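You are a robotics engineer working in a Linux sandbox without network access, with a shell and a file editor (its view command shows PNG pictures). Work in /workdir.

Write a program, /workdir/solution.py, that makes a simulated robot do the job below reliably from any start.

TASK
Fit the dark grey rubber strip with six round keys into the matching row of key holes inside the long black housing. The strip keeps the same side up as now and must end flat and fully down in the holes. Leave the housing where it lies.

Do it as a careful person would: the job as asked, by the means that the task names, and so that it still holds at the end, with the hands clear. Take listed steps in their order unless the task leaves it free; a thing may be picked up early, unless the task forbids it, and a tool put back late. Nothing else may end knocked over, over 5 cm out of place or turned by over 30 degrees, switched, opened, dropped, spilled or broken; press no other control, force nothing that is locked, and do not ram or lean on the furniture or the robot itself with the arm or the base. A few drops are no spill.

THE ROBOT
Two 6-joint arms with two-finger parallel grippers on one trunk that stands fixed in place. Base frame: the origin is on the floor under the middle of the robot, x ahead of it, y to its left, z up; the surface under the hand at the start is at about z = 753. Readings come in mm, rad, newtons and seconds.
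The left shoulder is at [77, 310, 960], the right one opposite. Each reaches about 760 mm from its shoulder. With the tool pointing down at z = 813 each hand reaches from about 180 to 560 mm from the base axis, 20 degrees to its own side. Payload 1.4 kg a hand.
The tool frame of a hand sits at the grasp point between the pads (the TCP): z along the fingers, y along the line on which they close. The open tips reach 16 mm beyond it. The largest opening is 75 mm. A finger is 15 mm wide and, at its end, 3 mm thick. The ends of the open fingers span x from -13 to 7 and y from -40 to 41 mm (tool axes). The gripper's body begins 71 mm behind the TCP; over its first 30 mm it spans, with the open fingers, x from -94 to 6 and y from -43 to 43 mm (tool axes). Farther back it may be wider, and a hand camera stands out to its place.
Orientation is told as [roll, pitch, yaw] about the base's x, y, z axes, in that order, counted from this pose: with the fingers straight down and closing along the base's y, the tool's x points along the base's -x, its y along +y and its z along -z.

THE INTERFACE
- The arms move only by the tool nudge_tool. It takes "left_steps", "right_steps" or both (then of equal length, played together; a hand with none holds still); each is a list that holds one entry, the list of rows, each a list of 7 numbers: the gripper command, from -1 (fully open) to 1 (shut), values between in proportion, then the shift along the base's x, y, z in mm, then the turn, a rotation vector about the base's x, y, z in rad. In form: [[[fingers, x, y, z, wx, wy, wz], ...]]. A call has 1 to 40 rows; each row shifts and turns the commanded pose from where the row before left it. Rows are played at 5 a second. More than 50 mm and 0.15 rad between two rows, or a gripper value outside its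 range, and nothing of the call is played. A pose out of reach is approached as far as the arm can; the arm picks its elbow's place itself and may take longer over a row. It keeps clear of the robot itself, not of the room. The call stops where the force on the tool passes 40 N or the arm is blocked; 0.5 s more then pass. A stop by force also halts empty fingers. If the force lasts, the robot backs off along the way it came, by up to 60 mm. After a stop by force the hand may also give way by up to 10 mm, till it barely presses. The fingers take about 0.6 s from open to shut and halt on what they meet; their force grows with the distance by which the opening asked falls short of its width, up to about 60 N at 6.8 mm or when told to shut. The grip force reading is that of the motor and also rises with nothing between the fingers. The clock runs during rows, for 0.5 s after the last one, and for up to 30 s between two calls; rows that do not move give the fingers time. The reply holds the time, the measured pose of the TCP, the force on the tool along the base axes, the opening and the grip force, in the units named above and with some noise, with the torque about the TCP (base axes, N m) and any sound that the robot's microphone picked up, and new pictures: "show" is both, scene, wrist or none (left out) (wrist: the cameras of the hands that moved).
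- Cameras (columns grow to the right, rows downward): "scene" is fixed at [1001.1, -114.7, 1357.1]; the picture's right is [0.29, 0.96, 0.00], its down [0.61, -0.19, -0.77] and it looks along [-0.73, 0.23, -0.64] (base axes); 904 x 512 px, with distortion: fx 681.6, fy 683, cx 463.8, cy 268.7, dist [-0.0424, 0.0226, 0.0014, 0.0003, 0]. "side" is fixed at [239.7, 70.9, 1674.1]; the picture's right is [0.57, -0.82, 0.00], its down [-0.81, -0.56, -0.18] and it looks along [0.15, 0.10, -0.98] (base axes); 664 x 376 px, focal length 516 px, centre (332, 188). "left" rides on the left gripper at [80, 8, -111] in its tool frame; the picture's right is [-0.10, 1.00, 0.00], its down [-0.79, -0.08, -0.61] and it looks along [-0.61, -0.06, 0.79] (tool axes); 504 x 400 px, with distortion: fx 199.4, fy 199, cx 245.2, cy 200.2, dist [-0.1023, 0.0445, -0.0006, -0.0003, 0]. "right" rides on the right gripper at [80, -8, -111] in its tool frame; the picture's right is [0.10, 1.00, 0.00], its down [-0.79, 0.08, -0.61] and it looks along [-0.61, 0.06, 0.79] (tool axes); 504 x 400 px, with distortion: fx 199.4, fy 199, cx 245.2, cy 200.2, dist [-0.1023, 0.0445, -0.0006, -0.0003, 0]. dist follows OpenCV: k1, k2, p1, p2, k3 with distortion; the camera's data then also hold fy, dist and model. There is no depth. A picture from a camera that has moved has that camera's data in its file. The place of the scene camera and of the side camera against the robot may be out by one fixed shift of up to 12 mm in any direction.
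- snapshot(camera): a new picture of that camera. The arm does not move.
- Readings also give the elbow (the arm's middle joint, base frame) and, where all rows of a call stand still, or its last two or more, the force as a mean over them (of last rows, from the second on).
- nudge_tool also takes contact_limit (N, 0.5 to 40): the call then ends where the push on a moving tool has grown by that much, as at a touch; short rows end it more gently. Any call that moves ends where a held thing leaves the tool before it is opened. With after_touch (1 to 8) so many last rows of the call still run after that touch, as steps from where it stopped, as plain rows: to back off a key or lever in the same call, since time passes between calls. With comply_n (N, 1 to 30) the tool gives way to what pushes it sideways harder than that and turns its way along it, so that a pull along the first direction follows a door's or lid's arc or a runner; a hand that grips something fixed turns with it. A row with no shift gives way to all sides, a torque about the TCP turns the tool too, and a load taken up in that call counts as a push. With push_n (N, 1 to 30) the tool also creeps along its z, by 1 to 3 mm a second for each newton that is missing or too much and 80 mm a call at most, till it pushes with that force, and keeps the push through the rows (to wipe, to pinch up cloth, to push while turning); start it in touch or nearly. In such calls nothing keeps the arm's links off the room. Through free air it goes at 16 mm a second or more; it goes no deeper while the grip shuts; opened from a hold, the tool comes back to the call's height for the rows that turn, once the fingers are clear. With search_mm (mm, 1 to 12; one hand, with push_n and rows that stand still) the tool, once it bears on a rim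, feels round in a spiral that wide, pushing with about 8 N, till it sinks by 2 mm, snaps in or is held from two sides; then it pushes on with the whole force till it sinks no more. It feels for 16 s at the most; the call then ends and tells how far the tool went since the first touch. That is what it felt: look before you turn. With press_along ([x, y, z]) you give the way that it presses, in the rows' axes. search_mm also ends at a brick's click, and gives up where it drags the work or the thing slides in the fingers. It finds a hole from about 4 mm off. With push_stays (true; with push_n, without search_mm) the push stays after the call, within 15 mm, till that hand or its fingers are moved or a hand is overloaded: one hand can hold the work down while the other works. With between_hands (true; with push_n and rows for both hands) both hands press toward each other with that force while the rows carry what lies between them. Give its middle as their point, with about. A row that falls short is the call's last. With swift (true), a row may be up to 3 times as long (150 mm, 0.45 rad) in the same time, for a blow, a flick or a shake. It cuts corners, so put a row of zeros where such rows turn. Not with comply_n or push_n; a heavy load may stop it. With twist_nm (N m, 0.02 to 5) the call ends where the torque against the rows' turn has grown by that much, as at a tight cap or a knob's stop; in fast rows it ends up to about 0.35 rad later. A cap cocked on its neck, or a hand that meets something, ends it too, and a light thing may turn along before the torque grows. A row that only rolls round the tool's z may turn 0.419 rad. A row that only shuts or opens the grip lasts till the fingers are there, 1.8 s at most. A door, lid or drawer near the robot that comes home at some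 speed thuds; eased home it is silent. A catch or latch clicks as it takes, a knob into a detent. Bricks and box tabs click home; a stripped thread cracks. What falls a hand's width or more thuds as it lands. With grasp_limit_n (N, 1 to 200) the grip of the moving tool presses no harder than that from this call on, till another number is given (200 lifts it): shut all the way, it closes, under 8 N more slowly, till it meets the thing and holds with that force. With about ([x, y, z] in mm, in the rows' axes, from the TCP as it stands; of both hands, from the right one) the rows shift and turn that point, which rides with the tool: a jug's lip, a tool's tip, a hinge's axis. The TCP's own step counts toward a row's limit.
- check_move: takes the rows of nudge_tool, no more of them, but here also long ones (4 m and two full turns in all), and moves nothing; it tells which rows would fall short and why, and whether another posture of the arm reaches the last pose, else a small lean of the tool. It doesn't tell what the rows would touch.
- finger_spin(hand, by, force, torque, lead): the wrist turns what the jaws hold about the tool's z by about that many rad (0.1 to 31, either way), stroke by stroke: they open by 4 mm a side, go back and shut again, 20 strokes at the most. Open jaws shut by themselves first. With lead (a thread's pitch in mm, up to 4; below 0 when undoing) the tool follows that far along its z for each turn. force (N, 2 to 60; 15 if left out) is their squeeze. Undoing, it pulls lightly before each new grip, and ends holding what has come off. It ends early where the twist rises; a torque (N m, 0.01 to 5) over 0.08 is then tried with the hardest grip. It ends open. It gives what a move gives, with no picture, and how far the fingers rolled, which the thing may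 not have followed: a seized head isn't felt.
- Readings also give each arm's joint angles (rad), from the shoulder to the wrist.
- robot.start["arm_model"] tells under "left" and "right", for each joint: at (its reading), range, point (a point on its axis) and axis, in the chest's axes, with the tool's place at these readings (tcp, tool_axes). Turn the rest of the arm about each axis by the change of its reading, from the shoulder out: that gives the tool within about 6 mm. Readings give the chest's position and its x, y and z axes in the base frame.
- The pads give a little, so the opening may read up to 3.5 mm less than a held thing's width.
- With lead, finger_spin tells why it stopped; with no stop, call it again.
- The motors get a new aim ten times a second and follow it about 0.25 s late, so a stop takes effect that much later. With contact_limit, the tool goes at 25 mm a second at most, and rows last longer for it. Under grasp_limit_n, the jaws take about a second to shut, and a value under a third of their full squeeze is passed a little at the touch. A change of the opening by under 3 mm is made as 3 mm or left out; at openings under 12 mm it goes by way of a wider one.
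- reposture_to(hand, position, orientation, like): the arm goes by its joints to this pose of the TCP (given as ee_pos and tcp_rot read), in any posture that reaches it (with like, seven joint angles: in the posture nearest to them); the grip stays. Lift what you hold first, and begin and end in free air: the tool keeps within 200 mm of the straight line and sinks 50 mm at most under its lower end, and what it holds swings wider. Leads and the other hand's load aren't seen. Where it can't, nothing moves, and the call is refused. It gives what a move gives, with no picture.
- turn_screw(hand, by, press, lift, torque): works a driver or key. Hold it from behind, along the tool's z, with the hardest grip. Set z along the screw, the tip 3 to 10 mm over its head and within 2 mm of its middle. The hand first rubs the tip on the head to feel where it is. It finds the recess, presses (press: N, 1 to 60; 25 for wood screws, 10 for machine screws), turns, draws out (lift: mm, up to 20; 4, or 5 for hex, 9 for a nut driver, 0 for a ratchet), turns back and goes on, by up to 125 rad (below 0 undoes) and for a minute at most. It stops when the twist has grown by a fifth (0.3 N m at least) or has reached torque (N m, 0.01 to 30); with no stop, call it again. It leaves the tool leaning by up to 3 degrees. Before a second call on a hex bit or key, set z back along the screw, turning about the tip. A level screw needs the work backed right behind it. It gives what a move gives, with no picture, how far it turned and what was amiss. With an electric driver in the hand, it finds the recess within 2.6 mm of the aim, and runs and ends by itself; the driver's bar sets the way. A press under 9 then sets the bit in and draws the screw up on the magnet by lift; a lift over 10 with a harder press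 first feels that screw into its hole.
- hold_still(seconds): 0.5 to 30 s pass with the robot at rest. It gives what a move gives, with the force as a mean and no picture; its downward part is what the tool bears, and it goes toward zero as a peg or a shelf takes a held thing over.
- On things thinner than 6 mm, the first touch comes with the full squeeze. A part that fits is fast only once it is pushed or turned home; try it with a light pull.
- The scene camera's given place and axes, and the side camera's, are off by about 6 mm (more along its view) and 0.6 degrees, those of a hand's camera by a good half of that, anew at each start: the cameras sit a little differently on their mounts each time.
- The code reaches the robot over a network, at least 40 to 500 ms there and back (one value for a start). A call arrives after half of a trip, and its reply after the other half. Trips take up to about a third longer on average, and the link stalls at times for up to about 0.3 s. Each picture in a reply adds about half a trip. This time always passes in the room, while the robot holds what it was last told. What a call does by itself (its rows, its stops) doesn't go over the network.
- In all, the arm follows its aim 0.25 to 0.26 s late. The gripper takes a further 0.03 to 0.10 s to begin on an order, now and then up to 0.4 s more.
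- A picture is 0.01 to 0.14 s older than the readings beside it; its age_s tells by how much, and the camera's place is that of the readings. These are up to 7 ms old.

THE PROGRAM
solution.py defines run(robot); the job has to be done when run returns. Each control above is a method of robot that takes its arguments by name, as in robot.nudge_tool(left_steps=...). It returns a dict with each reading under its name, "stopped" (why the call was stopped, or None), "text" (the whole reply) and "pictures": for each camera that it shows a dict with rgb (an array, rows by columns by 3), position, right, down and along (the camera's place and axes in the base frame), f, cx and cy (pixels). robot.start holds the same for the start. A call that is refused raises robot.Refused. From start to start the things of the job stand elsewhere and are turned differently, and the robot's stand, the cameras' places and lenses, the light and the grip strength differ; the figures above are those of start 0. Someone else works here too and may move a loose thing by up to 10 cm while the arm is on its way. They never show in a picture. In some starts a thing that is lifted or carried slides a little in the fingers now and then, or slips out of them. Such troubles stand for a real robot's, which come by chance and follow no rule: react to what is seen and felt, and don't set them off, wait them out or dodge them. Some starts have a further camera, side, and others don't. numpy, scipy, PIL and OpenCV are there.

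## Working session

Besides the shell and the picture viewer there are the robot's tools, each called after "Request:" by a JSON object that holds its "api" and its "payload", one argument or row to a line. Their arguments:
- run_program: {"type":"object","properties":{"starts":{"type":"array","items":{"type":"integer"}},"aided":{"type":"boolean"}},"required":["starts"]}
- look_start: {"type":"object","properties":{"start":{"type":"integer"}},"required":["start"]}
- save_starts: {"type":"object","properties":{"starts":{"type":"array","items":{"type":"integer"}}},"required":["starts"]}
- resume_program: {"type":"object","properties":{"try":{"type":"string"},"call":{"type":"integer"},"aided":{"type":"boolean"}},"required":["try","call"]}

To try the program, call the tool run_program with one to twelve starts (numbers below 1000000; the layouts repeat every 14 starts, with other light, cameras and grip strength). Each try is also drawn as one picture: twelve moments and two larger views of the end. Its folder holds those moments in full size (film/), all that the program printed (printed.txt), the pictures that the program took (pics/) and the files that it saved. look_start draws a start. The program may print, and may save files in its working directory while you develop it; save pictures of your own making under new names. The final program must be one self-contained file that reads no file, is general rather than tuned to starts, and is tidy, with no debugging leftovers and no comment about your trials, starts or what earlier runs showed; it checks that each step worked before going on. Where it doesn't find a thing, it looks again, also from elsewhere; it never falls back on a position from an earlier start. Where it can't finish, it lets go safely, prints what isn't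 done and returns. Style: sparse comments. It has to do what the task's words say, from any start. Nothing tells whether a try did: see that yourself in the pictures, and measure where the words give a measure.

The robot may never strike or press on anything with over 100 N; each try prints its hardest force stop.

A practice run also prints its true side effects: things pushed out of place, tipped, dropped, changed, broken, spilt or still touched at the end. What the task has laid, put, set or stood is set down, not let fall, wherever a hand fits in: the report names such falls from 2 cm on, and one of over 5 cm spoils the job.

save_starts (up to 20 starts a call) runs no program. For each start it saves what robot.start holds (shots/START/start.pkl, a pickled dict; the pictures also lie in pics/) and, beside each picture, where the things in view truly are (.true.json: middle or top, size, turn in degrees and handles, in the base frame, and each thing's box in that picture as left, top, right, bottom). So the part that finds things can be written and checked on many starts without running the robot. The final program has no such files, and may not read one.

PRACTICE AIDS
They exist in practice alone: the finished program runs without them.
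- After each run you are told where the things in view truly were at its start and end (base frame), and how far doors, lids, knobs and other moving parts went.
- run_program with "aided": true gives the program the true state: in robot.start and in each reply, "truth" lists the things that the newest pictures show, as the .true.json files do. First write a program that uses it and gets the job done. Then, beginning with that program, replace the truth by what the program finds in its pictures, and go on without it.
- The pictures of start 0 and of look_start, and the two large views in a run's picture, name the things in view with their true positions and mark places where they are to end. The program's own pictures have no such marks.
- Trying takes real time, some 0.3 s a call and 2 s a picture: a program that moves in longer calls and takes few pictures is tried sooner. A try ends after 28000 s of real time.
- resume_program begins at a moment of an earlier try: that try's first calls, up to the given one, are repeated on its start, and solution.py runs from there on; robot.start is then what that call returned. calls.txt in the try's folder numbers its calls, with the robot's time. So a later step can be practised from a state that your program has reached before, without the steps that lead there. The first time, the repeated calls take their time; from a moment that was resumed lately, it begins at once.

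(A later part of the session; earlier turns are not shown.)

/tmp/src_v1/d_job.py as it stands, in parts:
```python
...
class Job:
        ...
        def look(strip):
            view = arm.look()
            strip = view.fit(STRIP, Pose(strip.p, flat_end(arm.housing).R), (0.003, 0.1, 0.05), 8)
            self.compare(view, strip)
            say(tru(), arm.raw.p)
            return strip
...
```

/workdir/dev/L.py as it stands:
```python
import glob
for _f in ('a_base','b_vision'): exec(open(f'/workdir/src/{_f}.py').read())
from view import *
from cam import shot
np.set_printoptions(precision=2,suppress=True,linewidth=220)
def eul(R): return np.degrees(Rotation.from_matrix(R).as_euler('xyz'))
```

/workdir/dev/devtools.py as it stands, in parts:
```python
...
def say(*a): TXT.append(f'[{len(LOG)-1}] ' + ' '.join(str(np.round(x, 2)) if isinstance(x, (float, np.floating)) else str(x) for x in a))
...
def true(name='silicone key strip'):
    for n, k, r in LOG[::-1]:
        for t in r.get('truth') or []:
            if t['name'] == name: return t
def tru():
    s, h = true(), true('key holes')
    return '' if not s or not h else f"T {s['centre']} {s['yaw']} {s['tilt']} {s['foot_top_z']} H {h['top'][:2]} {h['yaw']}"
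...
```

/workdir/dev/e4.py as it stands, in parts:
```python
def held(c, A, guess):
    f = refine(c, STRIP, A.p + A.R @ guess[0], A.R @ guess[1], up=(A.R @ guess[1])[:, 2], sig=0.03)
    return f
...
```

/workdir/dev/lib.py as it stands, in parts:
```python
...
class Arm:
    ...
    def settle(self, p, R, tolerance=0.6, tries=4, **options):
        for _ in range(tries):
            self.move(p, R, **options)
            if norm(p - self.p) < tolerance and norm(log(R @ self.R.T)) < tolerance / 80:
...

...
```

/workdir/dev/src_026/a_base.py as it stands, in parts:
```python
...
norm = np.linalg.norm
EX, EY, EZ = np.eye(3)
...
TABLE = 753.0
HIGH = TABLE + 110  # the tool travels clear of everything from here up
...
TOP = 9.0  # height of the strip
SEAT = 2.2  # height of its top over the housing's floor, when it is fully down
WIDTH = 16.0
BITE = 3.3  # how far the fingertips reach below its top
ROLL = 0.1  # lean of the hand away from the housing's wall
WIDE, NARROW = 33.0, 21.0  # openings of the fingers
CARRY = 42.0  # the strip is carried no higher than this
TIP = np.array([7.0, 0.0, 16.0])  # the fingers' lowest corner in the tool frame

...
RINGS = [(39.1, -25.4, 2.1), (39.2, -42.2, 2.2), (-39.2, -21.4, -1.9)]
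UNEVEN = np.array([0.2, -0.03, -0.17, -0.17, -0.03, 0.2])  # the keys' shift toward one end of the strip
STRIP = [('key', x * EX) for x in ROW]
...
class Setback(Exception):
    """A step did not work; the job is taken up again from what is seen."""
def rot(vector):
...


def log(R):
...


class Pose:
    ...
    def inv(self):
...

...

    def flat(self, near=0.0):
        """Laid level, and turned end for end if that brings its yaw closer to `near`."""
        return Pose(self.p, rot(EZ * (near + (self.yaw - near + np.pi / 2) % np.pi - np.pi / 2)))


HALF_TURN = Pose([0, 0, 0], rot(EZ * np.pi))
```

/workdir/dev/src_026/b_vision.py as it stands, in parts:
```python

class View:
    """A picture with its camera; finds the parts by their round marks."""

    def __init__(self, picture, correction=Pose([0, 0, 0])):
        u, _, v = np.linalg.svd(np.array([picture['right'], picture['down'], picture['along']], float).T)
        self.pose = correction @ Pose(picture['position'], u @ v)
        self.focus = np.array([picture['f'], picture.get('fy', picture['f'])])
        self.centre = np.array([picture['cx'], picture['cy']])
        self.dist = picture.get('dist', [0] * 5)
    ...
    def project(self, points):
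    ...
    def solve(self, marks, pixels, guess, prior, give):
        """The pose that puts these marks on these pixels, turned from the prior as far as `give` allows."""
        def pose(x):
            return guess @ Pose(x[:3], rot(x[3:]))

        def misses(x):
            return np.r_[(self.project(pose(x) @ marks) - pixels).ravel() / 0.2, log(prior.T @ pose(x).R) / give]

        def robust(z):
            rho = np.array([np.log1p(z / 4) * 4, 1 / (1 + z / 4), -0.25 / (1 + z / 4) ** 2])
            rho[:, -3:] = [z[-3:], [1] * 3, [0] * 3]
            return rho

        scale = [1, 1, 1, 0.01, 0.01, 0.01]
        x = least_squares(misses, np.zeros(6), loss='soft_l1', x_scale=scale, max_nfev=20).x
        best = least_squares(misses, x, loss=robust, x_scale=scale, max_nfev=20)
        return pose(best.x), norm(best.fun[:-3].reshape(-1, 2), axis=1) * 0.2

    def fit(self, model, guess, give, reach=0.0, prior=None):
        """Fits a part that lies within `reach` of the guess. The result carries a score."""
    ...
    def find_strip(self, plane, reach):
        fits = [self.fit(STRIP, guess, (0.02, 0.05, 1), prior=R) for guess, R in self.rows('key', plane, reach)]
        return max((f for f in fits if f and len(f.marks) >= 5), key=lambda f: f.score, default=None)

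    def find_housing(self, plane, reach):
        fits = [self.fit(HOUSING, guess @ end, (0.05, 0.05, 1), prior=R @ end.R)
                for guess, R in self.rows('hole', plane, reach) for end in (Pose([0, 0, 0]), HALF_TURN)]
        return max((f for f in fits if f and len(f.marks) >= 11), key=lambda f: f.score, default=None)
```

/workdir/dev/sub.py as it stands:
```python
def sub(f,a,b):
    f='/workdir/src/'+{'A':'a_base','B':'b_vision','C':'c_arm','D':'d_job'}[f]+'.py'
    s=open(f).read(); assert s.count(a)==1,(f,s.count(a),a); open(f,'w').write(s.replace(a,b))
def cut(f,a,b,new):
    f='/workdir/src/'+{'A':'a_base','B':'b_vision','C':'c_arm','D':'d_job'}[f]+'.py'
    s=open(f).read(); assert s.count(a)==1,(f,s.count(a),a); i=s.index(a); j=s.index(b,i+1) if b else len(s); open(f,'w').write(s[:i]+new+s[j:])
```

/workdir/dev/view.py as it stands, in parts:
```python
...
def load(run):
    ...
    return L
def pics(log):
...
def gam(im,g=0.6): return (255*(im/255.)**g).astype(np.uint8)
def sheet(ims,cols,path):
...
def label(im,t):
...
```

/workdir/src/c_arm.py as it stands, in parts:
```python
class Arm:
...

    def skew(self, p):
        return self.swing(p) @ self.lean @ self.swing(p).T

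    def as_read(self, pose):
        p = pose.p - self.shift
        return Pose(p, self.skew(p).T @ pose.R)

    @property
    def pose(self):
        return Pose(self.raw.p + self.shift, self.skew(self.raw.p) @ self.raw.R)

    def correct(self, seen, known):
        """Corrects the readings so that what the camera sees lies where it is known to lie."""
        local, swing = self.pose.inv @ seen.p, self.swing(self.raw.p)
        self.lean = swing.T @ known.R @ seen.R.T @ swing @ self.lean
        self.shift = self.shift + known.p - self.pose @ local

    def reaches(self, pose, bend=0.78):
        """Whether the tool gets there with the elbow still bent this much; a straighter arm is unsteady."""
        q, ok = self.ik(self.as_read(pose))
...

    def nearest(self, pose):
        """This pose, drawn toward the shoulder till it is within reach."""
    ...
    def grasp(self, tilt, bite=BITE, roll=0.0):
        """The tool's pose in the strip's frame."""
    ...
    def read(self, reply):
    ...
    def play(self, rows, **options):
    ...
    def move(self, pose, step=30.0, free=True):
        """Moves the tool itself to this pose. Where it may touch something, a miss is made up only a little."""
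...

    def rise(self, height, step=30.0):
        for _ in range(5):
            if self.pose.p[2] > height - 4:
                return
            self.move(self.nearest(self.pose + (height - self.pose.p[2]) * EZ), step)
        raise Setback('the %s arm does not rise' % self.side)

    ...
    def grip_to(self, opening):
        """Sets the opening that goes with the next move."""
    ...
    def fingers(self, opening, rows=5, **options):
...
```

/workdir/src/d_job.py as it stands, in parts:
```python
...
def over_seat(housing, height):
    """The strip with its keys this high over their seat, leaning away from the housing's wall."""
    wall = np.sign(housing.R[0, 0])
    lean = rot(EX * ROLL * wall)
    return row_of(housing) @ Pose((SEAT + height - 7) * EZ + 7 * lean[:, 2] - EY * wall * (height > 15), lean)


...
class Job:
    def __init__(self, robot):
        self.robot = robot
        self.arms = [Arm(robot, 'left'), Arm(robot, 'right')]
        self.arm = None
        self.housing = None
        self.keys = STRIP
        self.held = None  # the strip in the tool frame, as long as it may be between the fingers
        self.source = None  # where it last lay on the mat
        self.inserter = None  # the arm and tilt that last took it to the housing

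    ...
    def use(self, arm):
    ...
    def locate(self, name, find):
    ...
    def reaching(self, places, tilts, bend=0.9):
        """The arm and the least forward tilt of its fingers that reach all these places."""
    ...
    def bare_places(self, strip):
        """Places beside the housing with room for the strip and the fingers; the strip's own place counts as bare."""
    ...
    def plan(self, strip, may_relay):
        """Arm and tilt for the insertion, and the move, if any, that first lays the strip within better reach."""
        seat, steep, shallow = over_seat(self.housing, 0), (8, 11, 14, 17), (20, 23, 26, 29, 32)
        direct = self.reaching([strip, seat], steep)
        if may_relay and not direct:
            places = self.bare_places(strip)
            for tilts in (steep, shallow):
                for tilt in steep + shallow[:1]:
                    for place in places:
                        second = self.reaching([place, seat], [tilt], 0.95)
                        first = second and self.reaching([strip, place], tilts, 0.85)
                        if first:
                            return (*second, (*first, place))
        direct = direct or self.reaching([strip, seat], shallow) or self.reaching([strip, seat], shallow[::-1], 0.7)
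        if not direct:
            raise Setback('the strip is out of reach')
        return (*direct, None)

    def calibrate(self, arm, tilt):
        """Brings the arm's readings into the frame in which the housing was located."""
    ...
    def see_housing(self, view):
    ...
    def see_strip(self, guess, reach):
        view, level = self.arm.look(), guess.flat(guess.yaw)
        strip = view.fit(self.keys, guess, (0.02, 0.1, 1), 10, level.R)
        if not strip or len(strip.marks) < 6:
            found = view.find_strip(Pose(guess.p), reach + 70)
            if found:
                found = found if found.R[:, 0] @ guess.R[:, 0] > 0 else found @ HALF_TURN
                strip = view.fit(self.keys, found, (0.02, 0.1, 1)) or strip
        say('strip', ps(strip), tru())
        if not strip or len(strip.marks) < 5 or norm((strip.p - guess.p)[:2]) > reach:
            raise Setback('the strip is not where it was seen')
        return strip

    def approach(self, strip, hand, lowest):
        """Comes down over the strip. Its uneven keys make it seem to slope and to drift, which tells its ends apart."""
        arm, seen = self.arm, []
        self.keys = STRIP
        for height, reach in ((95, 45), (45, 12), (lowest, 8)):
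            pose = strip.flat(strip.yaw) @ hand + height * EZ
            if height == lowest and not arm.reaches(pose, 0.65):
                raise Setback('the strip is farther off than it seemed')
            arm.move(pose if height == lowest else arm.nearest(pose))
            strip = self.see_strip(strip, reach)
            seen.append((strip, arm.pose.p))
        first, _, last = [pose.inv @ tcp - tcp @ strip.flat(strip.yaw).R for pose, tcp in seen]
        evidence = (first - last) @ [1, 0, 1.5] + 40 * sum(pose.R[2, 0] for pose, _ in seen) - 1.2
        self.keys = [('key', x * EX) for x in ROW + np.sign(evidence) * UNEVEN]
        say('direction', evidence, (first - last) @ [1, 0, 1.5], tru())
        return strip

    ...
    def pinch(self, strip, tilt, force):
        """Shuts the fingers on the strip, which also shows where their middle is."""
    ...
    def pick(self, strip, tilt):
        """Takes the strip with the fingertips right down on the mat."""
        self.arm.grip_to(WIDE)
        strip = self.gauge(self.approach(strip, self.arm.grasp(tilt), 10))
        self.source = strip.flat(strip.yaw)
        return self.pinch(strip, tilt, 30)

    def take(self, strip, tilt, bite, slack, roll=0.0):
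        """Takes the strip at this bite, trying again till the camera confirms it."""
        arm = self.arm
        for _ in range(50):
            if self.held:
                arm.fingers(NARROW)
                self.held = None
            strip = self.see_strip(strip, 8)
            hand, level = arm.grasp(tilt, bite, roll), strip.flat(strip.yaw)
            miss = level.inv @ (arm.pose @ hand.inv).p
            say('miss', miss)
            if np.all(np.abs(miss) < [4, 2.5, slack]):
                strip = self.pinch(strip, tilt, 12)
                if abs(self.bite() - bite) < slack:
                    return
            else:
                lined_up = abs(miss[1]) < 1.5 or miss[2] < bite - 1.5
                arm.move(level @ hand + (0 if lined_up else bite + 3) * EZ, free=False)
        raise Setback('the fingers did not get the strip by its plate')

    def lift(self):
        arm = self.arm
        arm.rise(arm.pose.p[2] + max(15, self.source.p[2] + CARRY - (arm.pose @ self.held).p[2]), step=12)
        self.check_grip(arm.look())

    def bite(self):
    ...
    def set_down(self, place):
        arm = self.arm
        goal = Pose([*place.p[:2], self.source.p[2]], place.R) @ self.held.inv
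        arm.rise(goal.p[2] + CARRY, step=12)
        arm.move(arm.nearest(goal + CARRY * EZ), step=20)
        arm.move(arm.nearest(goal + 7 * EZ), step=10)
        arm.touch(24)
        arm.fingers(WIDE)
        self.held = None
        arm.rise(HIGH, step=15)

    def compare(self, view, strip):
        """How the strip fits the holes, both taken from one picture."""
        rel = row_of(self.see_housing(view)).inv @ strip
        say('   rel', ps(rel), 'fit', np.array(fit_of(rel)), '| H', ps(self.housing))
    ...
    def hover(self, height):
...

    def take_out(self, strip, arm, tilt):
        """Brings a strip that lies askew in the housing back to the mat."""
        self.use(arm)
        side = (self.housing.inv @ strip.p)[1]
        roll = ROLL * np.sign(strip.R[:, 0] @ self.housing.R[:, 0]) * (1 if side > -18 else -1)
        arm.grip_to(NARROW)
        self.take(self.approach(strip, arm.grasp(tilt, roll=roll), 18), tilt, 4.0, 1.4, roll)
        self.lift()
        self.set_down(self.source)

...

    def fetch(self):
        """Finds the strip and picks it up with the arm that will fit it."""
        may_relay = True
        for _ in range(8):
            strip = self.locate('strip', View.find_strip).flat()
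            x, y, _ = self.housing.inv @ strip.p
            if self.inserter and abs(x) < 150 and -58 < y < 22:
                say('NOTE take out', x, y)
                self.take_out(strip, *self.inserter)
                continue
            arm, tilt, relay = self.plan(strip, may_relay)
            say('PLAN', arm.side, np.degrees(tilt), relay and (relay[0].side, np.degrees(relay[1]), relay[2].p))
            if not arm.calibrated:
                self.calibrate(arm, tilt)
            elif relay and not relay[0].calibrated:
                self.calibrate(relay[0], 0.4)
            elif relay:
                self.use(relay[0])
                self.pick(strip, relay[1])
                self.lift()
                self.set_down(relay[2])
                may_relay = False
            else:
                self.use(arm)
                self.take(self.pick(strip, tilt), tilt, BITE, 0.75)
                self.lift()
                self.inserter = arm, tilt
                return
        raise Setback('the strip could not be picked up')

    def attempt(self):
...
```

```bash
cd /workdir; ls runs | grep -E "^029|^030"; grep -h "NOTE DROP" runs/029*/log.txt | cut -c1-120; cd dev; cat > g1.py <<'E'
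from L import *
import re
out=[]
for run in sorted(glob.glob('/workdir/runs/029*'))+sorted(glob.glob('/workdir/runs/030*'))+['/workdir/runs/028_start49','/workdir/runs/028_start43','/workdir/runs/031_start63','/workdir/runs/026_start37']:
    run=run.split('/')[-1]; L=load(run); last=None
    for i,c,p in pics(L):
        T={t['name']:t for t in L[i][2].get('truth') or []}
        s,h=T.get('silicone key strip'),T.get('key holes')
        if s and h and s['tilt']>20:
            key=(tuple(s['centre']),s['tilt'])
            H=Pose(h['top'],rot(EZ*np.radians(h['yaw'])))
            out.append((run,i,c,p,s,h))
            if key!=last: print(run,i,c,(H.inv@s['centre']).round(),'tilt',s['tilt'],'dyaw',(s['yaw']-h['yaw']+90)%180-90,s['foot_top_z'])
            last=key
pickle.dump(out,open('/tmp/tilted.pkl','wb')); print(len(out))
E
python g1.py | awk '{k=$1; n[k]++; if(n[k]<=5) print}'
```

```text
029_start43
029_start44
029_start45
029_start49
029_start50
029_start51
029_start53
029_start55
030_start27
030_start29
030_start30
030_start31
030_start37
030_start39
[87] NOTE DROP u 0.72 from [  9. -34.  43.] to [  9. -34.  18.] tilt 17 yaw 9.0
[179] NOTE DROP u 0.13 from [  32. -111.   44.] to [  32. -111.    2.] tilt 0 yaw 25.0
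[227] NOTE DROP u 0.19 from [ 27. -92.  42.] to [ 27. -92.   2.] tilt 0 yaw 20.0
[292] NOTE DROP u 0.12 from [ 27. -82.  43.] to [ 27. -84.   4.] tilt 58 yaw 16.0
[65] NOTE DROP u 1.25 from [-2. -2. 23.] to [-2. -2. 11.] tilt 0 yaw 0.0
[143] NOTE DROP u 0.25 from [75. 90. 44.] to [80. 97.  4.] tilt 58 yaw -37.0
[49] NOTE DROP u 0.57 from [-39. -53.  41.] to [-40. -46.  15.] tilt 63 yaw 0.0
[53] NOTE DROP u 0.91 from [ 4.  5. 44.] to [ 4.  3. 11.] tilt 0 yaw 0.0
[194] NOTE DROP u 1.21 from [-3. -2. 26.] to [-1. -2.  9.] tilt 29 yaw 0.0
[106] NOTE DROP u 0.29 from [-0. 36. 42.] to [-0. 36.  2.] tilt 0 yaw 0.0
[151] NOTE DROP u 0.49 from [-0. 16. 42.] to [ 1. 35.  2.] tilt 180 yaw 0.0
[100] NOTE DROP u 1.07 from [-1. -5. 36.] to [-1. -5. 11.] tilt 0 yaw 0.0
[167] NOTE DROP u 0.56 from [ 4. 24. 44.] to [ 3. 25.  2.] tilt 0 yaw 1.0
[45] NOTE DROP u 0.19 from [-65.  74.  42.] to [-65.  74.   2.] tilt 0 yaw 18.0
[121] NOTE DROP u 0.1 from [-58.  68.  47.] to [-58.  69.   2.] tilt 0 yaw 16.0
[174] NOTE DROP u 1.33 from [-2.  1. 15.] to [-2.  1. 11.] tilt 0 yaw 0.0
[62] NOTE DROP u 0.04 from [  63. -143.   44.] to [  63. -143.    2.] tilt 0 yaw -47.0
[125] NOTE DROP u 1.18 from [ 1. -0. 29.] to [ 1. -0. 11.] tilt 0 yaw 0.0
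029_start43 104 right [  8. -38.  17.] tilt 82 dyaw 7.0 [764.0, 781.0]
029_start43 292 right [ 27. -84.   4.] tilt 58 dyaw 16.0 [750.0, 768.0]
029_start44 143 left [80. 97.  4.] tilt 58 dyaw -37.0 [750.0, 768.0]
029_start45 49 left [-40. -46.  15.] tilt 63 dyaw 0.0 [753.0, 787.0]
029_start49 74 right [ 3. -8. 13.] tilt 23 dyaw 0.0 [759.0, 776.0]
029_start49 91 right [ 1.  0. 12.] tilt 71 dyaw 0.0 [756.0, 774.0]
029_start49 194 right [-1. -2.  9.] tilt 29 dyaw 0.0 [756.0, 771.0]
029_start50 151 right [ 1. 35.  2.] tilt 180 dyaw 0.0 [753.0, 762.0]
029_start53 388 left [-1. -4. 10.] tilt 39 dyaw 0.0 [757.0, 773.0]
029_start55 154 left [ 1.  3. 10.] tilt 24 dyaw -1.0 [755.0, 770.0]
029_start55 164 left [ 1.  3. 10.] tilt 24 dyaw -1.0 [755.0, 770.0]
029_start55 168 left [ 0.  3. 10.] tilt 24 dyaw -1.0 [755.0, 770.0]
029_start55 170 left [0. 4. 9.] tilt 31 dyaw -1.0 [756.0, 772.0]
029_start55 173 left [ 1. -2.  9.] tilt 28 dyaw 0.0 [756.0, 771.0]
030_start29 90 right [-1. -3.  9.] tilt 33 dyaw 0.0 [756.0, 773.0]
030_start29 99 right [-1. -3.  9.] tilt 34 dyaw 0.0 [756.0, 772.0]
030_start29 101 right [-1. -1.  9.] tilt 48 dyaw 0.0 [754.0, 771.0]
030_start29 103 right [-1. -1.  9.] tilt 47 dyaw 0.0 [754.0, 771.0]
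030_start29 106 right [-1. -3.  9.] tilt 33 dyaw 0.0 [756.0, 772.0]
030_start37 107 right [-0.  1.  9.] tilt 28 dyaw 0.0 [756.0, 771.0]
030_start37 114 right [-0.  3.  8.] tilt 21 dyaw 0.0 [755.0, 769.0]
030_start37 123 right [-0.  1.  9.] tilt 28 dyaw 0.0 [756.0, 771.0]
030_start37 137 right [-0.  1.  9.] tilt 27 dyaw 0.0 [756.0, 771.0]
030_start37 142 right [-0.  2.  8.] tilt 23 dyaw 0.0 [756.0, 770.0]
030_start39 43 left [ 0. -2.  9.] tilt 30 dyaw 0.0 [756.0, 772.0]
030_start39 50 left [ 0. -1.  9.] tilt 38 dyaw 0.0 [755.0, 772.0]
030_start39 52 left [ 1. -1.  9.] tilt 38 dyaw 0.0 [755.0, 772.0]
030_start39 54 left [1. 0. 9.] tilt 44 dyaw 0.0 [754.0, 771.0]
030_start39 59 left [ 1. -2.  9.] tilt 31 dyaw 0.0 [756.0, 772.0]
028_start49 86 right [-1. 29.  4.] tilt 35 dyaw 8.0 [751.0, 767.0]
028_start49 94 right [-2. 31.  4.] tilt 58 dyaw 8.0 [750.0, 768.0]
028_start43 38 right [  36. -115.    4.] tilt 23 dyaw 28.0 [752.0, 766.0]
028_start43 40 right [  34. -111.    4.] tilt 58 dyaw 28.0 [750.0, 768.0]
031_start63 56 right [ 5. 43.  2.] tilt 180 dyaw 3.0 [753.0, 762.0]
433
```

```bash
cd /workdir/dev; cat > g2.py <<'E'
from L import *
D=pickle.load(open('/tmp/tilted.pkl','rb'))
want=[('029_start43',292),('029_start43',104),('029_start44',143),('029_start45',49),('029_start49',194),('028_start49',86),('028_start49',94),('028_start43',40),('030_start37',107),('030_start29',90)]
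ims=[]
for run,i0 in want:
    c=[d for d in D if d[0]==run and d[1]>=i0 and d[2] in('left','right')]
    run,i,cam,p,s,h=c[min(1,len(c)-1)]
    v=View(p); uv=v.project(np.array(s['centre'],float)); x,y=int(np.clip(uv[0]-50,0,404)),int(np.clip(uv[1]-95,0,240))
    ims.append(label(gam(cv2.resize(p['rgb'][y:y+160,x:x+100],None,fx=3,fy=3,interpolation=cv2.INTER_CUBIC)),f"{run[4:]} {i} t{s['tilt']}"))
sheet(ims,5,'/tmp/a.png')
E
python g2.py; python -c "import mujoco" 
```

```text
(no output)
```

View /tmp/a.png

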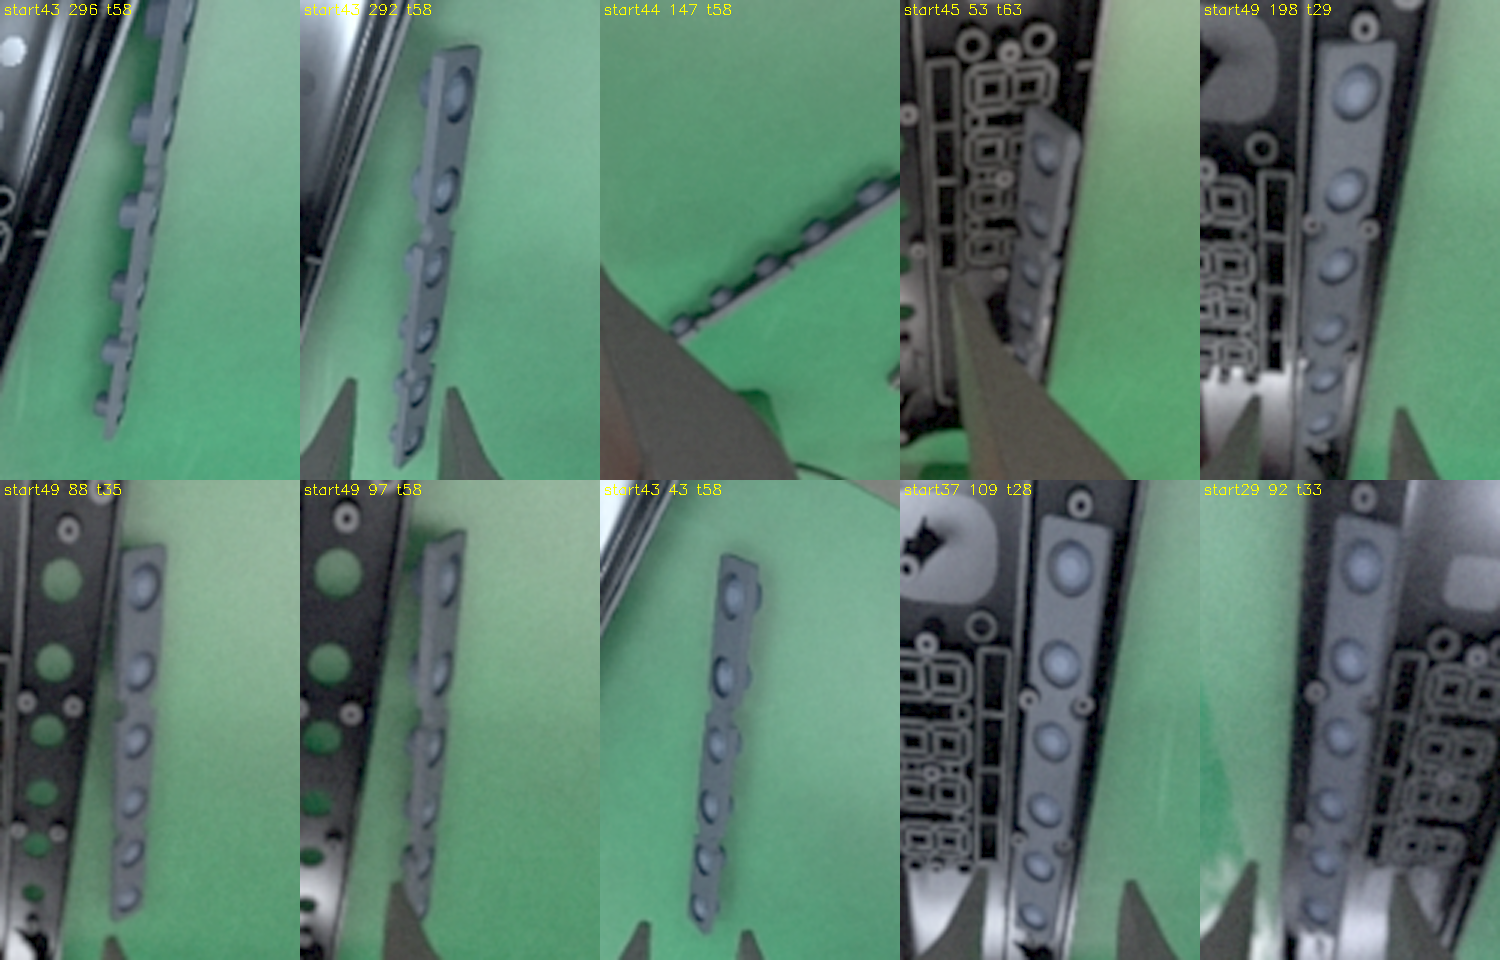

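```bash
cd /workdir/dev; python -c "import mujoco; print(mujoco.__version__)"; cat > g3.py <<'E'
from L import *
import time
D=pickle.load(open('/tmp/tilted.pkl','rb'))
seen={}
for run,i,cam,p,s,h in D:
    key=(run,s['tilt']//6,cam if cam in('side','scene') else 'w'); seen[key]=seen.get(key,0)+1
    if seen[key]>(3 if key[2]=='w' else 1) or run.startswith('030') and seen[key]>1: continue
    v=View(p); g=Pose(np.array(s['centre'],float)+[0,0,3],rot(EZ*np.radians(s['yaw']))).flat()
    eye=g.inv@v.pose.p; o=''
    t=time.time()
    for r in (-58,-30,0,30,58):
        pl=g@Pose([0,0,0],rot(EX*np.radians(r)))
        if (pl.inv@v.pose.p)[2]<0.15*norm(eye): o+='   -- '; continue
        f=v.find_strip(pl,(100,35))
        o+=' %5.2f'%f.score if f else '    . '
    print(run[4:],i,cam,'tilt',s['tilt'],'eye',eye.round(),o,'%.1fs'%(time.time()-t))
E
python g3.py | column -t | cut -c1-130
```

```text
3.10.0bash: column: command not found
```

```bash
cd /workdir/dev; python g3.py | sed -E 's/start//' | cut -c1-120
```

```text
43 104 right tilt 82 eye [-88. -31. 116.]     .     .     .     .     .  0.0s
43 292 right tilt 58 eye [-86. -22. 158.]   5.38    .     .     .     .  0.3s
43 296 right tilt 58 eye [-86. -84. 165.]    --     .     .     .     .  0.0s
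43 298 right tilt 58 eye [-84. -82. 202.]     .     .     .     .     .  0.0s
43 299 side tilt 58 eye [   9. -125. 1175.]   4.87  3.42    .     .     .  0.4s
43 300 scene tilt 58 eye [ 338. -278.  621.]    --     .     .     .     .  0.0s
44 143 left tilt 58 eye [-119.  -10.  138.]   5.07    .     .     .     .  0.4s
44 147 left tilt 58 eye [-104. -202.  149.]    --    --     .     .     .  0.0s
44 149 left tilt 58 eye [-103. -203.  184.]    --     .     .     .     .  0.0s
44 150 side tilt 58 eye [-342.  -82.  792.]     .     .     .     .     .  0.3s
44 151 scene tilt 58 eye [233.  77. 700.]   5.26  3.71    .     .     .  0.5s
45 49 left tilt 63 eye [-94.  16. 141.]     .     .     .     .     .  0.1s
45 53 left tilt 63 eye [-130.  -40.  147.]     .     .     .     .     .  0.2s
45 54 left tilt 63 eye [-130.  -40.  147.]     .     .     .     .     .  0.2s
45 58 side tilt 63 eye [-281. -155.  782.]     .     .     .     .     .  0.0s
45 59 scene tilt 63 eye [ 306. -110.  655.]   4.25    .     .     .   5.08 0.6s
49 74 right tilt 23 eye [-93. -12. 137.]   3.38  5.43  3.96    .     .  0.8s
49 78 right tilt 23 eye [-98.  -6. 144.]   3.37  5.57  4.84    .     .  0.8s
49 80 right tilt 23 eye [-98.  -6. 181.]   3.54  5.61  4.99    .     .  0.8s
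49 91 right tilt 71 eye [-95. -18. 108.]     .     .     .     .     .  0.0s
49 194 right tilt 29 eye [-101.  -16.  115.]     .   5.50    .     .     .  0.5s
49 198 right tilt 29 eye [-101.   -5.  140.]   4.10  5.59  4.30    .     .  0.7s
49 200 right tilt 29 eye [-100.   -5.  179.]   4.30  5.55  4.42    .     .  0.7s
50 151 right tilt 180 eye [-93. -28. 155.]     .     .     .     .     .  0.0s
50 155 right tilt 180 eye [-93. -41. 160.]     .     .     .     .     .  0.0s
50 157 right tilt 180 eye [-93. -42. 201.]     .     .     .     .     .  0.2s
50 158 side tilt 180 eye [-220.  -15.  817.]     .     .     .     .     .  0.2s
50 159 scene tilt 180 eye [ 460. -229.  503.]    --     .     .     .     .  0.1s
53 388 left tilt 39 eye [-106.    1.  159.]     .     .     .     .     .  0.3s
53 392 left tilt 39 eye [-103.    8.  161.]   4.85  5.25    .     .     .  0.4s
53 394 left tilt 39 eye [-102.    8.  192.]   4.94  5.29    .     .     .  0.5s
53 395 side tilt 39 eye [-207.  -56. 1189.]     .     .     .     .     .  0.3s
53 396 scene tilt 39 eye [-305.  358.  715.]     .     .     .     .    --  0.0s
55 154 left tilt 24 eye [-100.   10.  112.]     .     .   3.43    .     .  0.2s
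55 156 left tilt 24 eye [-100.   10.  112.]     .     .   3.42    .     .  0.2s
55 158 left tilt 24 eye [-100.   10.  112.]     .     .   3.41    .     .  0.2s
55 170 left tilt 31 eye [-102.   10.  109.]     .     .     .     .     .  0.0s
55 228 left tilt 32 eye [-100.   14.  116.]     .     .     .     .     .  0.0s
55 242 left tilt 30 eye [-101.   11.  117.]     .     .   3.25    .     .  0.2s
55 244 left tilt 41 eye [-101.   12.  113.]     .     .     .     .     .  0.0s
55 260 left tilt 41 eye [-101.   12.  113.]     .     .     .     .     .  0.0s
55 276 left tilt 40 eye [-103.   13.  114.]     .     .     .     .     .  0.0s
29 90 right tilt 33 eye [-88.  -6. 163.]     .     .   3.39  5.31  4.39 0.7s
29 101 right tilt 48 eye [-82. -21. 120.]     .     .     .     .     .  0.0s
29 103 right tilt 47 eye [-83. -21. 120.]     .     .     .     .     .  0.0s
37 107 right tilt 28 eye [-82. -22. 156.]     .     .   4.23  5.52  4.52 0.8s
37 114 right tilt 21 eye [-84. -16. 120.]     .     .     .     .     .  0.0s
39 43 left tilt 30 eye [-92.  -1. 157.]   4.56  5.57  4.30    .     .  0.7s
39 50 left tilt 38 eye [-89.  12. 118.]     .     .     .     .     .  0.0s
39 54 left tilt 44 eye [-90.  13. 118.]     .     .     .     .     .  0.0s
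39 87 left tilt 27 eye [-95.  13. 157.]   4.46  5.54  4.61    .     .  0.9s
49 86 right tilt 35 eye [-93. -23. 157.]   3.81  5.35  3.36    .     .  0.7s
49 88 right tilt 35 eye [-93. -22. 195.]   4.54  5.59  3.77    .     .  0.8s
49 90 right tilt 35 eye [-62.  -7. 209.]   4.70  5.52  4.54  4.02    .  1.0s
49 94 right tilt 58 eye [-84.  -7. 128.]   5.18    .     .     .     .  0.3s
49 97 right tilt 58 eye [-94. -24. 157.]   4.39    .     .     .     .  0.2s
49 99 right tilt 58 eye [-94. -24. 194.]   5.17    .     .     .     .  0.4s
49 100 scene tilt 58 eye [421. 324. 537.]   5.27  4.76  3.15    .    --  0.8s
43 38 right tilt 23 eye [-85. -27. 124.]     .     .   4.79  5.45    .  0.7s
43 40 right tilt 58 eye [-85. -24. 124.]     .     .     .   3.65  5.42 0.5s
43 43 right tilt 58 eye [-82. -26. 204.]     .     .   3.18  4.80  5.50 0.7s
43 45 right tilt 58 eye [-87. -30. 209.]     .     .   3.26  4.86  5.52 0.7s
43 54 scene tilt 58 eye [ 268. -367.  621.]    --     .   3.84  4.90  5.34 0.8s
63 56 right tilt 180 eye [-111.  -47.  153.]     .     .     .     .     .  0.1s
63 58 right tilt 180 eye [-112.  -47.  191.]     .     .     .     .     .  0.1s
63 59 side tilt 180 eye [-204.   12. 1176.]     .   4.09  4.18    .     .  0.6s
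63 61 right tilt 180 eye [-89. -10. 209.]     .     .     .     .     .  0.1s
63 67 scene tilt 180 eye [379. -56. 659.]     .     .     .     .     .  0.0s
```

```bash
cd /workdir; cp -r src dev/src_031; cd dev; cat > g4.py <<'E'
from sub import *
sub('A',"UNEVEN =","""WALLS = np.array([12.7, -54.7])  # the housing's long walls, in y
SECTION = np.array([(0, side * y, z) for side in (1, -1) for y, z in ((8, 0), (8, -3.3), (4.5, -TOP))])
UNEVEN =""")
sub('A',"WIDTH = 16.0\n","")
sub('A',"""    def flat(self""","""    @property
    def roll(self):
        return np.arctan2(self.R[2, 1], self.R[2, 2])

    def flat(self""")
sub('B',"""    def find_housing(""","""    def find_rolled(self, level, sideways, turns):
        \"\"\"The strip about a level pose, however far it has rolled over.\"\"\"
        planes = [level @ Pose(y * EY, rot(EZ * turn) @ rot(EX * roll))
                  for y in sideways for turn in turns for roll in (-1, -0.5, 0, 0.5, 1)]
        return best(self.find_strip(plane, (100, 25)) for plane in planes if (plane.inv @ self.pose.p)[2] > 30)

    def find_housing(""")
sub('B',"max((f for f in fits if f and len(f.marks) >= 5), key=lambda f: f.score, default=None)","best(fits, 5)")
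sub('B',"max((f for f in fits if f and len(f.marks) >= 11), key=lambda f: f.score, default=None)","best(fits, 11)")
sub('B',"        best = least_squares(misses, x,","        solved = least_squares(misses, x,")
sub('B',"pose(best.x), norm(best.fun","pose(solved.x), norm(solved.fun")
sub('B',"class View:","""def best(fits, marks=4):
    return max((fit for fit in fits if fit and len(fit.marks) >= marks), key=lambda fit: fit.score, default=None)


class View:""")
E
python g4.py; grep -n WIDTH ../src/*; cat > g5.py <<'E'
from L import *
import time
D=pickle.load(open('/tmp/tilted.pkl','rb'))
rng=np.random.default_rng(0); seen={}
for run,i,cam,p,s,h in D:
    if cam in('side','scene') or s['tilt']==180: continue
    v=View(p); g=Pose(np.array(s['centre'],float)+[0,0,3],rot(EZ*np.radians(s['yaw']))).flat()
    eye=g.inv@v.pose.p
    if eye[2]<135 or abs(eye[1])>70: continue
    key=(run,s['tilt']//10); seen[key]=seen.get(key,0)+1
    if seen[key]>2: continue
    o=''; t=time.time()
    for k in range(4):
        d=Pose([rng.uniform(-20,20),rng.uniform(-45,45),0],rot(EZ*rng.uniform(-.25,.25)))
        f=v.find_rolled(g@d,(-36,-12,12,36),(-.2,0,.2))
        if f:
            f2=v.find_rolled(f.flat(),[0],[0]) or f
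            o+=' %.1f/%.0f>%.1f/%.0f'%(f.score,np.degrees(f.roll),f2.score,np.degrees(f2.roll))
        else: o+=' none'
    print(run[4:],i,'tilt',s['tilt'],'eye',eye.round(),o,'%.1fs'%((time.time()-t)/4))
E
python g5.py
```

```text
start43 292 tilt 58 eye [-86. -22. 158.]  none 5.4/57>5.4/-57 5.4/57>5.4/-57 none 0.6s
start43 310 tilt 58 eye [-61. -37. 232.]  5.2/56>5.2/-57 5.2/-57>5.2/-57 5.2/-56>5.2/-57 5.2/56>5.2/-57 1.1s
start44 143 tilt 58 eye [-119.  -10.  138.]  5.2/-55>5.1/-57 5.2/55>5.1/-57 5.1/-57>5.1/-57 5.1/-57>5.1/-57 1.6s
start44 156 tilt 58 eye [-158.  -35.  234.]  4.9/-55>4.9/-57 4.9/-57>4.9/-57 4.9/-57>4.9/-57 4.9/-55>4.9/-57 0.9s
start45 49 tilt 63 eye [-94.  16. 141.]  3.6/57>3.6/57 none none none 0.4s
start45 53 tilt 63 eye [-130.  -40.  147.]  none none none none 0.4s
start49 74 tilt 23 eye [-93. -12. 137.]  5.5/-28>5.5/-29 5.5/-25>5.5/-29 5.5/-27>5.5/-29 5.5/-27>5.5/-29 3.3s
start49 78 tilt 23 eye [-98.  -6. 144.]  5.7/-27>5.6/-29 5.7/-27>5.6/-29 5.6/-28>5.6/-29 5.7/-26>5.6/-29 3.4s
start53 388 tilt 39 eye [-106.    1.  159.]  none none none none 1.0s
start53 392 tilt 39 eye [-103.    8.  161.]  5.2/-28>5.2/-29 5.2/-29>5.2/-29 5.2/-29>5.2/-29 5.2/-29>5.2/-29 2.0s
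start55 173 tilt 28 eye [-97.  -1. 149.]  5.6/-28>5.6/29 5.6/-29>5.6/29 5.6/-29>5.6/29 5.6/-29>5.6/29 3.2s
start55 175 tilt 28 eye [-95.  -1. 197.]  5.6/29>5.6/29 5.6/29>5.6/29 5.6/28>5.6/29 5.6/28>5.6/29 3.4s
start29 90 tilt 33 eye [-88.  -6. 163.]  5.3/28>5.3/-29 5.3/-29>5.3/-29 5.3/28>5.3/-29 5.3/-29>5.3/-29 2.5s
start29 92 tilt 33 eye [-85. -24. 160.]  5.3/-29>5.3/29 5.3/29>5.3/29 5.3/29>5.3/29 5.3/29>5.3/29 3.8s
start37 107 tilt 28 eye [-82. -22. 156.]  5.5/29>5.5/29 5.5/29>5.5/29 5.5/-28>5.5/29 5.5/-28>5.5/29 4.7s
start37 109 tilt 28 eye [-86. -13. 158.]  5.8/26>5.8/29 5.8/26>5.8/29 5.8/-28>5.8/29 5.8/-28>5.8/29 4.7s
start39 43 tilt 30 eye [-92.  -1. 157.]  5.6/-29>5.6/29 5.6/29>5.6/29 5.6/29>5.6/29 5.6/28>5.6/29 3.6s
start39 45 tilt 30 eye [-95.  12. 157.]  5.5/-29>5.5/-29 5.5/29>5.5/-29 5.5/29>5.5/-29 5.5/29>5.5/-29 4.3s
start39 87 tilt 27 eye [-95.  13. 157.]  5.5/29>5.5/29 5.5/28>5.5/29 5.5/-29>5.5/29 5.5/28>5.5/29 4.1s
start39 88 tilt 27 eye [-95.  12. 157.]  5.6/29>5.6/29 5.6/29>5.6/29 5.6/28>5.6/29 5.6/-29>5.6/-29 4.8s
start49 86 tilt 35 eye [-93. -23. 157.]  5.3/-29>5.3/-29 5.3/-29>5.3/-29 5.3/-29>5.3/-29 5.3/-29>5.3/-29 3.3s
start49 88 tilt 35 eye [-93. -22. 195.]  5.6/-29>5.6/29 5.6/-29>5.6/29 5.6/29>5.6/29 5.6/-29>5.6/-29 4.1s
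start49 97 tilt 58 eye [-94. -24. 157.]  none 4.4/-57>4.4/-57 4.4/-57>4.4/-57 4.4/-57>4.4/-57 0.6s
start49 99 tilt 58 eye [-94. -24. 194.]  5.2/54>5.2/-57 5.2/-56>5.2/-57 5.2/-57>5.2/-57 5.2/-56>5.2/-57 1.2s
start43 43 tilt 58 eye [-82. -26. 204.]  5.5/-56>5.5/-57 5.5/56>5.5/-57 5.5/-54>5.5/-57 5.5/-56>5.5/-57 4.3s
start43 45 tilt 58 eye [-87. -30. 209.]  5.6/-53>5.5/-57 5.5/56>5.5/-57 5.5/-57>5.5/-57 5.5/56>5.5/-57 4.0s
```

```bash
cd /workdir/dev; cat > g6.py <<'E'
from sub import *
sub('A',"""

HALF_TURN =""","""
    def along(self, other):
        \"\"\"Turned end for end if it points against the other.\"\"\"
        return self if self.R[:, 0] @ other.R[:, 0] > 0 else self @ HALF_TURN


HALF_TURN =""")
sub('A',"TIP = np","STEEP, SHALLOW = (8, 11, 14, 17), (20, 23, 26, 29, 32)  # forward tilts of the fingers, in degrees\nTIP = np")
sub('C',"    def rise(self","""    def settle(self, pose):
        for _ in range(8):
            self.move(pose, step=10, free=False)
            if np.all(np.abs((self.pose.p - pose.p) @ pose.flat().R) < [3, 1, 1.2]):
                return

    def rise(self""")
sub('D',"- EY * wall * (height > 15), lean)","- EY * wall * max(0, height - 14) / 4, lean)")
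sub('D',"        self.inserter = None  #","        self.last = None  # the arm that last came near it, and the place\n        self.inserter = None  #")
sub('D',"""        seat, steep, shallow = over_seat(self.housing, 0), (8, 11, 14, 17), (20, 23, 26, 29, 32)
""","""        seat = over_seat(self.housing, 0)
""")
s=open('/workdir/src/d_job.py').read()
import re
s=re.sub(r'\bsteep\b','STEEP',s); s=re.sub(r'\bshallow\b','SHALLOW',s); open('/workdir/src/d_job.py','w').write(s)
sub('D',"""            if found:
                found = found if found.R[:, 0] @ guess.R[:, 0] > 0 else found @ HALF_TURN
                strip = view.fit(self.keys, found, (0.02, 0.1, 1)) or strip
""","""            strip = found and view.fit(self.keys, found.along(guess), (0.02, 0.1, 1)) or strip
""")
sub('D',"""    def approach(self, strip, hand, lowest):""","""    def approach(self, strip, hand):""")
sub('D',"""        self.keys = STRIP
        for height, reach in ((95, 45), (45, 12), (lowest, 8)):""","""        self.keys, self.last = STRIP, (arm, strip)
        for height, reach in ((95, 45), (45, 12), (10, 8)):""")
sub('D',"if height == lowest and not","if height == 10 and not")
sub('D',"pose if height == lowest else","pose if height == 10 else")
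sub('D',"self.arm.grasp(tilt), 10))","self.arm.grasp(tilt)))")
cut('D',"    def take(self","    def lift(",'''    def take(self, strip, tilt):
        """Takes the strip by its plate alone, trying again till the camera confirms it."""
        arm = self.arm
        for _ in range(50):
            if self.held:
                arm.fingers(NARROW)
                self.held = None
            strip = self.see_strip(strip, 8)
            hand, level = arm.grasp(tilt), strip.flat(strip.yaw)
            miss = level.inv @ (arm.pose @ hand.inv).p
            say('miss', miss)
            if np.all(np.abs(miss) < [4, 2.5, 0.75]):
                strip = self.pinch(strip, tilt, 12)
                if abs(self.bite() - BITE) < 0.75:
                    return
            else:
                lined_up = abs(miss[1]) < 1.5 or miss[2] < BITE - 1.5
                arm.move(level @ hand + (0 if lined_up else BITE + 3) * EZ, free=False)
        raise Setback('the fingers did not get the strip by its plate')

''')
sub('D',"tilt, BITE, 0.75)","tilt)")
sub('D',"""        arm.fingers(WIDE)
        self.held = None
        arm.rise(HIGH, step=15)
""","""        arm.fingers(WIDE)
        self.let_go()
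        arm.rise(HIGH, step=15)

    def let_go(self):
        self.last, self.held = (self.arm, self.arm.pose @ self.held), None
""")
sub('D',"""                self.held = None
                arm.move(arm.pose + 28""","""                self.let_go()
                arm.move(arm.pose + 28""")
cut('D',"    def take_out(","    def fetch(",'''    def survey(self):
        """Looks from both sides about the place where a hand was last at the strip, which may have fallen over."""
        (arm, last), self.last = self.last, None
        near, fits = Pose([*last.p[:2], TABLE + 12], rot(EZ * last.yaw)), []
        self.use(arm)
        arm.grip_to(2 * WIDE)
        for side in (40, -40):
            arm.move(arm.nearest(near.flat() @ (arm.grasp(0.25) + [0, side, 75])))
            fits.append(arm.look().find_rolled(near, (-36, -12, 12, 36), (-0.2, 0, 0.2)))
        say('survey', [f and (round(f.score, 1), round(np.degrees(f.roll))) for f in fits], tru())
        return best(fits) and best(fits).along(near)

    def cramped(self, strip):
        x, y, _ = self.housing.inv @ strip.p
        return abs(x) < 160 and WALLS[1] - 24 < y < WALLS[0] + 24

    def stroke(self, level, tilt, start, end):
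        """Draws the shut fingertips from one point to another of a level frame."""
        arm, hand = self.arm, level @ self.arm.grasp(tilt, 0)
        arm.grip_to(0)
        arm.move(hand + level.R @ start + 12 * EZ, step=10)
        arm.settle(hand + level.R @ start)
        for point in np.linspace(start, end, 5)[1:]:
            arm.move(hand + level.R @ point, step=4, free=False)
            say('stroke', point, level.inv @ (arm.pose @ arm.grasp(tilt, 0).inv).p)
        arm.rise(HIGH, step=15)

    def take_out(self, level, tilt, section, away, place):
        """Pinches the strip as it lies, leaning away from the wall, and lays it on the bare mat."""
        arm = self.arm
        depth = min(4 - section[[0, 3], 2].min(), -1 - section[:, 2].min())
        middle = (section[:, 1].min() + section[:, 1].max()) / 2
        hand = level @ (arm.grasp(tilt, depth, -0.15 * away) + (middle + 1.2 * away) * EY)
        arm.grip_to(np.ptp(section[:, 1]) + 6)
        arm.move(hand + (depth + 18) * EZ, step=10)
        arm.settle(hand + (depth + section[:, 2].max() + 4) * EZ)
        arm.settle(hand)
        say('grab', level.inv @ arm.pose.p - level.inv @ hand.p, depth, middle)
        low, floor = arm.pose, self.see_housing(arm.look()).p[2]
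        arm.fingers(0, rows=9, grasp_limit_n=12)
        arm.rise(low.p[2] + 12, step=6)
        if not 5 < arm.opening < 17.5 or self.see_housing(arm.look()).p[2] > floor + 5:
            arm.move(low, step=6, free=False)
            arm.fingers(NARROW)
            raise Setback('the fingers did not get the strip alone')
        self.held, self.source = low.inv @ level, place
        self.set_down(place)

    def rescue(self, strip):
        """One step toward a strip that stands on its keys with room around it."""
        reach = self.reaching([strip.flat()], STEEP[2:] + SHALLOW)
        if not reach:
            raise Setback('the strip is out of reach')
        arm, tilt = reach
        cramped = self.cramped(strip)
        places = (p for p in cramped and self.bare_places(strip) or () if arm.reaches(p @ arm.grasp(tilt), 0.7))
        place = next(places, self.source)
        if not arm.calibrated:
            self.calibrate(arm, tilt)
        self.use(arm)
        self.last = arm, strip
        arm.grip_to(2 * WIDE)
        for height in (75, 35):
            arm.move(arm.nearest(strip.flat() @ arm.grasp(tilt) + height * EZ + 25 * strip.R[:, 2] * [1, 1, 0]))
            view = arm.look()
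            found = view.find_rolled(strip.flat(), (-8, 8), [0])
            strip = found and view.fit(self.keys, found.along(strip), (0.02, 0.1, 1))
            if not strip:
                raise Setback('the strip is not where it was seen')
        level = strip.flat()
        section = level.inv @ strip @ SECTION
        say('NOTE rescue', np.degrees(strip.roll).round(), (self.housing.inv @ strip.p).round())
        if not cramped:
            face = np.sign(strip.R[:, 2] @ level.R[:, 1])
            return self.stroke(level, tilt, [0, 12 * face, -1.5], [0, -15 * face, 4.5])
        housing = self.see_housing(view)
        wall = min((housing.inv @ strip.p)[1] - WALLS, key=abs)
        away = np.sign(wall * housing.R[:, 1] @ level.R[:, 1])
        say('NOTE gap', abs(wall) + (away * section[:, 1]).min(), 'face', away * strip.R[:, 2] @ level.R[:, 1])
        if abs(wall) + (away * section[:, 1]).min() > 5.5:
            return self.take_out(level, tilt, section, away, place)
        edge = max(section[[0, 3]], key=lambda corner: away * corner[1])
        self.stroke(level, tilt, edge + [0, -6 * away, 4], [0, edge[1] + 9 * away, -4.5])

    def clear(self):
        """Lays down what is held and lifts the hand away."""
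        if self.held:
            self.arm.fingers(0, rows=9)
            if self.arm.opening > 4:
                self.set_down(self.source)
            else:
                self.let_go()
        if self.arm:
            self.arm.rise(HIGH)

''')
cut('D',"            strip = self.locate('strip'","            arm, tilt, relay = self.plan",'''            strip = self.last and self.survey() or self.locate('strip', View.find_strip)
            if self.cramped(strip) or abs(strip.roll) > 0.7:
                self.rescue(strip)
                raise Setback('the strip lies askew')
            strip = strip.flat()
''')
E
python g6.py; cat > x9.py <<'E'

import random
_ins = Job.insert
def where():
    t, h = true(), true('key holes')
    if not t or not h: return ''
    H = Pose(h['top'], rot(EZ * np.radians(h['yaw'])))
    return '%s t%d y%d' % ((H.inv @ t['centre']).round().astype(int), t['tilt'], (t['yaw'] - h['yaw'] + 90) % 180 - 90)
def insert(self):
    self.drops = getattr(self, 'drops', 0) + 1
    if self.drops > 3: return _ins(self)
    arm = self.arm
    u = 0.45 + random.random() * .85
    goal = over_seat(self.housing, CARRY - 3) @ self.held.inv
    if u < 1:
        a = arm.pose
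        P = lambda u: Pose(a.p + (goal.p - a.p) * u, rot(log(goal.R @ a.R.T) * u) @ a.R)
        arm.move(P(u - .25), step=20); arm.grip_to(NARROW); arm.play(np.zeros((1, 6))) if 0 else 0
        try: arm.move(P(min(1, u + .1)), step=18)
        except Setback: pass
    else:
        self.hover(CARRY - 3); self.hover(CARRY - 3 - (u - 1) / .3 * 27)
        arm.fingers(NARROW)
    arm.fingers(NARROW); arm.look()
    say('NOTE DROP', round(u, 2), where())
    self.tries = 0
    raise Setback('dropped')
Job.insert = insert
_resc = Job.rescue
def rescue(self, strip):
    try: _resc(self, strip)
    finally:
        self.arm.look(); say('NOTE ->', where())
Job.rescue = rescue
def run(robot):
    job = Job(robot); job.tries = 0
    while job.tries < 8:
        job.tries += 1
        try:
            job.clear(); job.attempt(); say('NOTE SEATED'); break
        except (Setback, robot.Refused) as setback:
            say('SETBACK', setback)
            if true() and true()['tilt'] > 150: break
    job.clear(); job.use(None)
E
cd ..; dev/mk.sh src/d_job.py dev/x9.py; cat > dev/nt.py <<'E'
import re,sys,glob
for f in sorted(sum([glob.glob(f'/workdir/runs/{a}*/log.txt') for a in sys.argv[1:]],[])):
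    o=f.split('/')[3]+':'
    for l in open(f):
        l=re.sub(r' +',' ',l.strip()).replace('[ ','['); n=l.split(']')[0][1:]
        if 'NOTE' in l: o+=('\n   @'+n if 'DROP' in l else '')+' '+l.split('NOTE ')[1].replace('.0 ',' ').replace('. ',' ').replace('.]',']')
        elif 'SETBACK' in l and 'dropped' not in l: o+=' |' if 'askew' in l else ' !!'+l.split('SETBACK ')[1].replace('the ','')[:28]+'@'+n+' |'
        elif 'Traceback' in l: o+=' CRASH'
    print(o)
E
```

```text
(no output)
```

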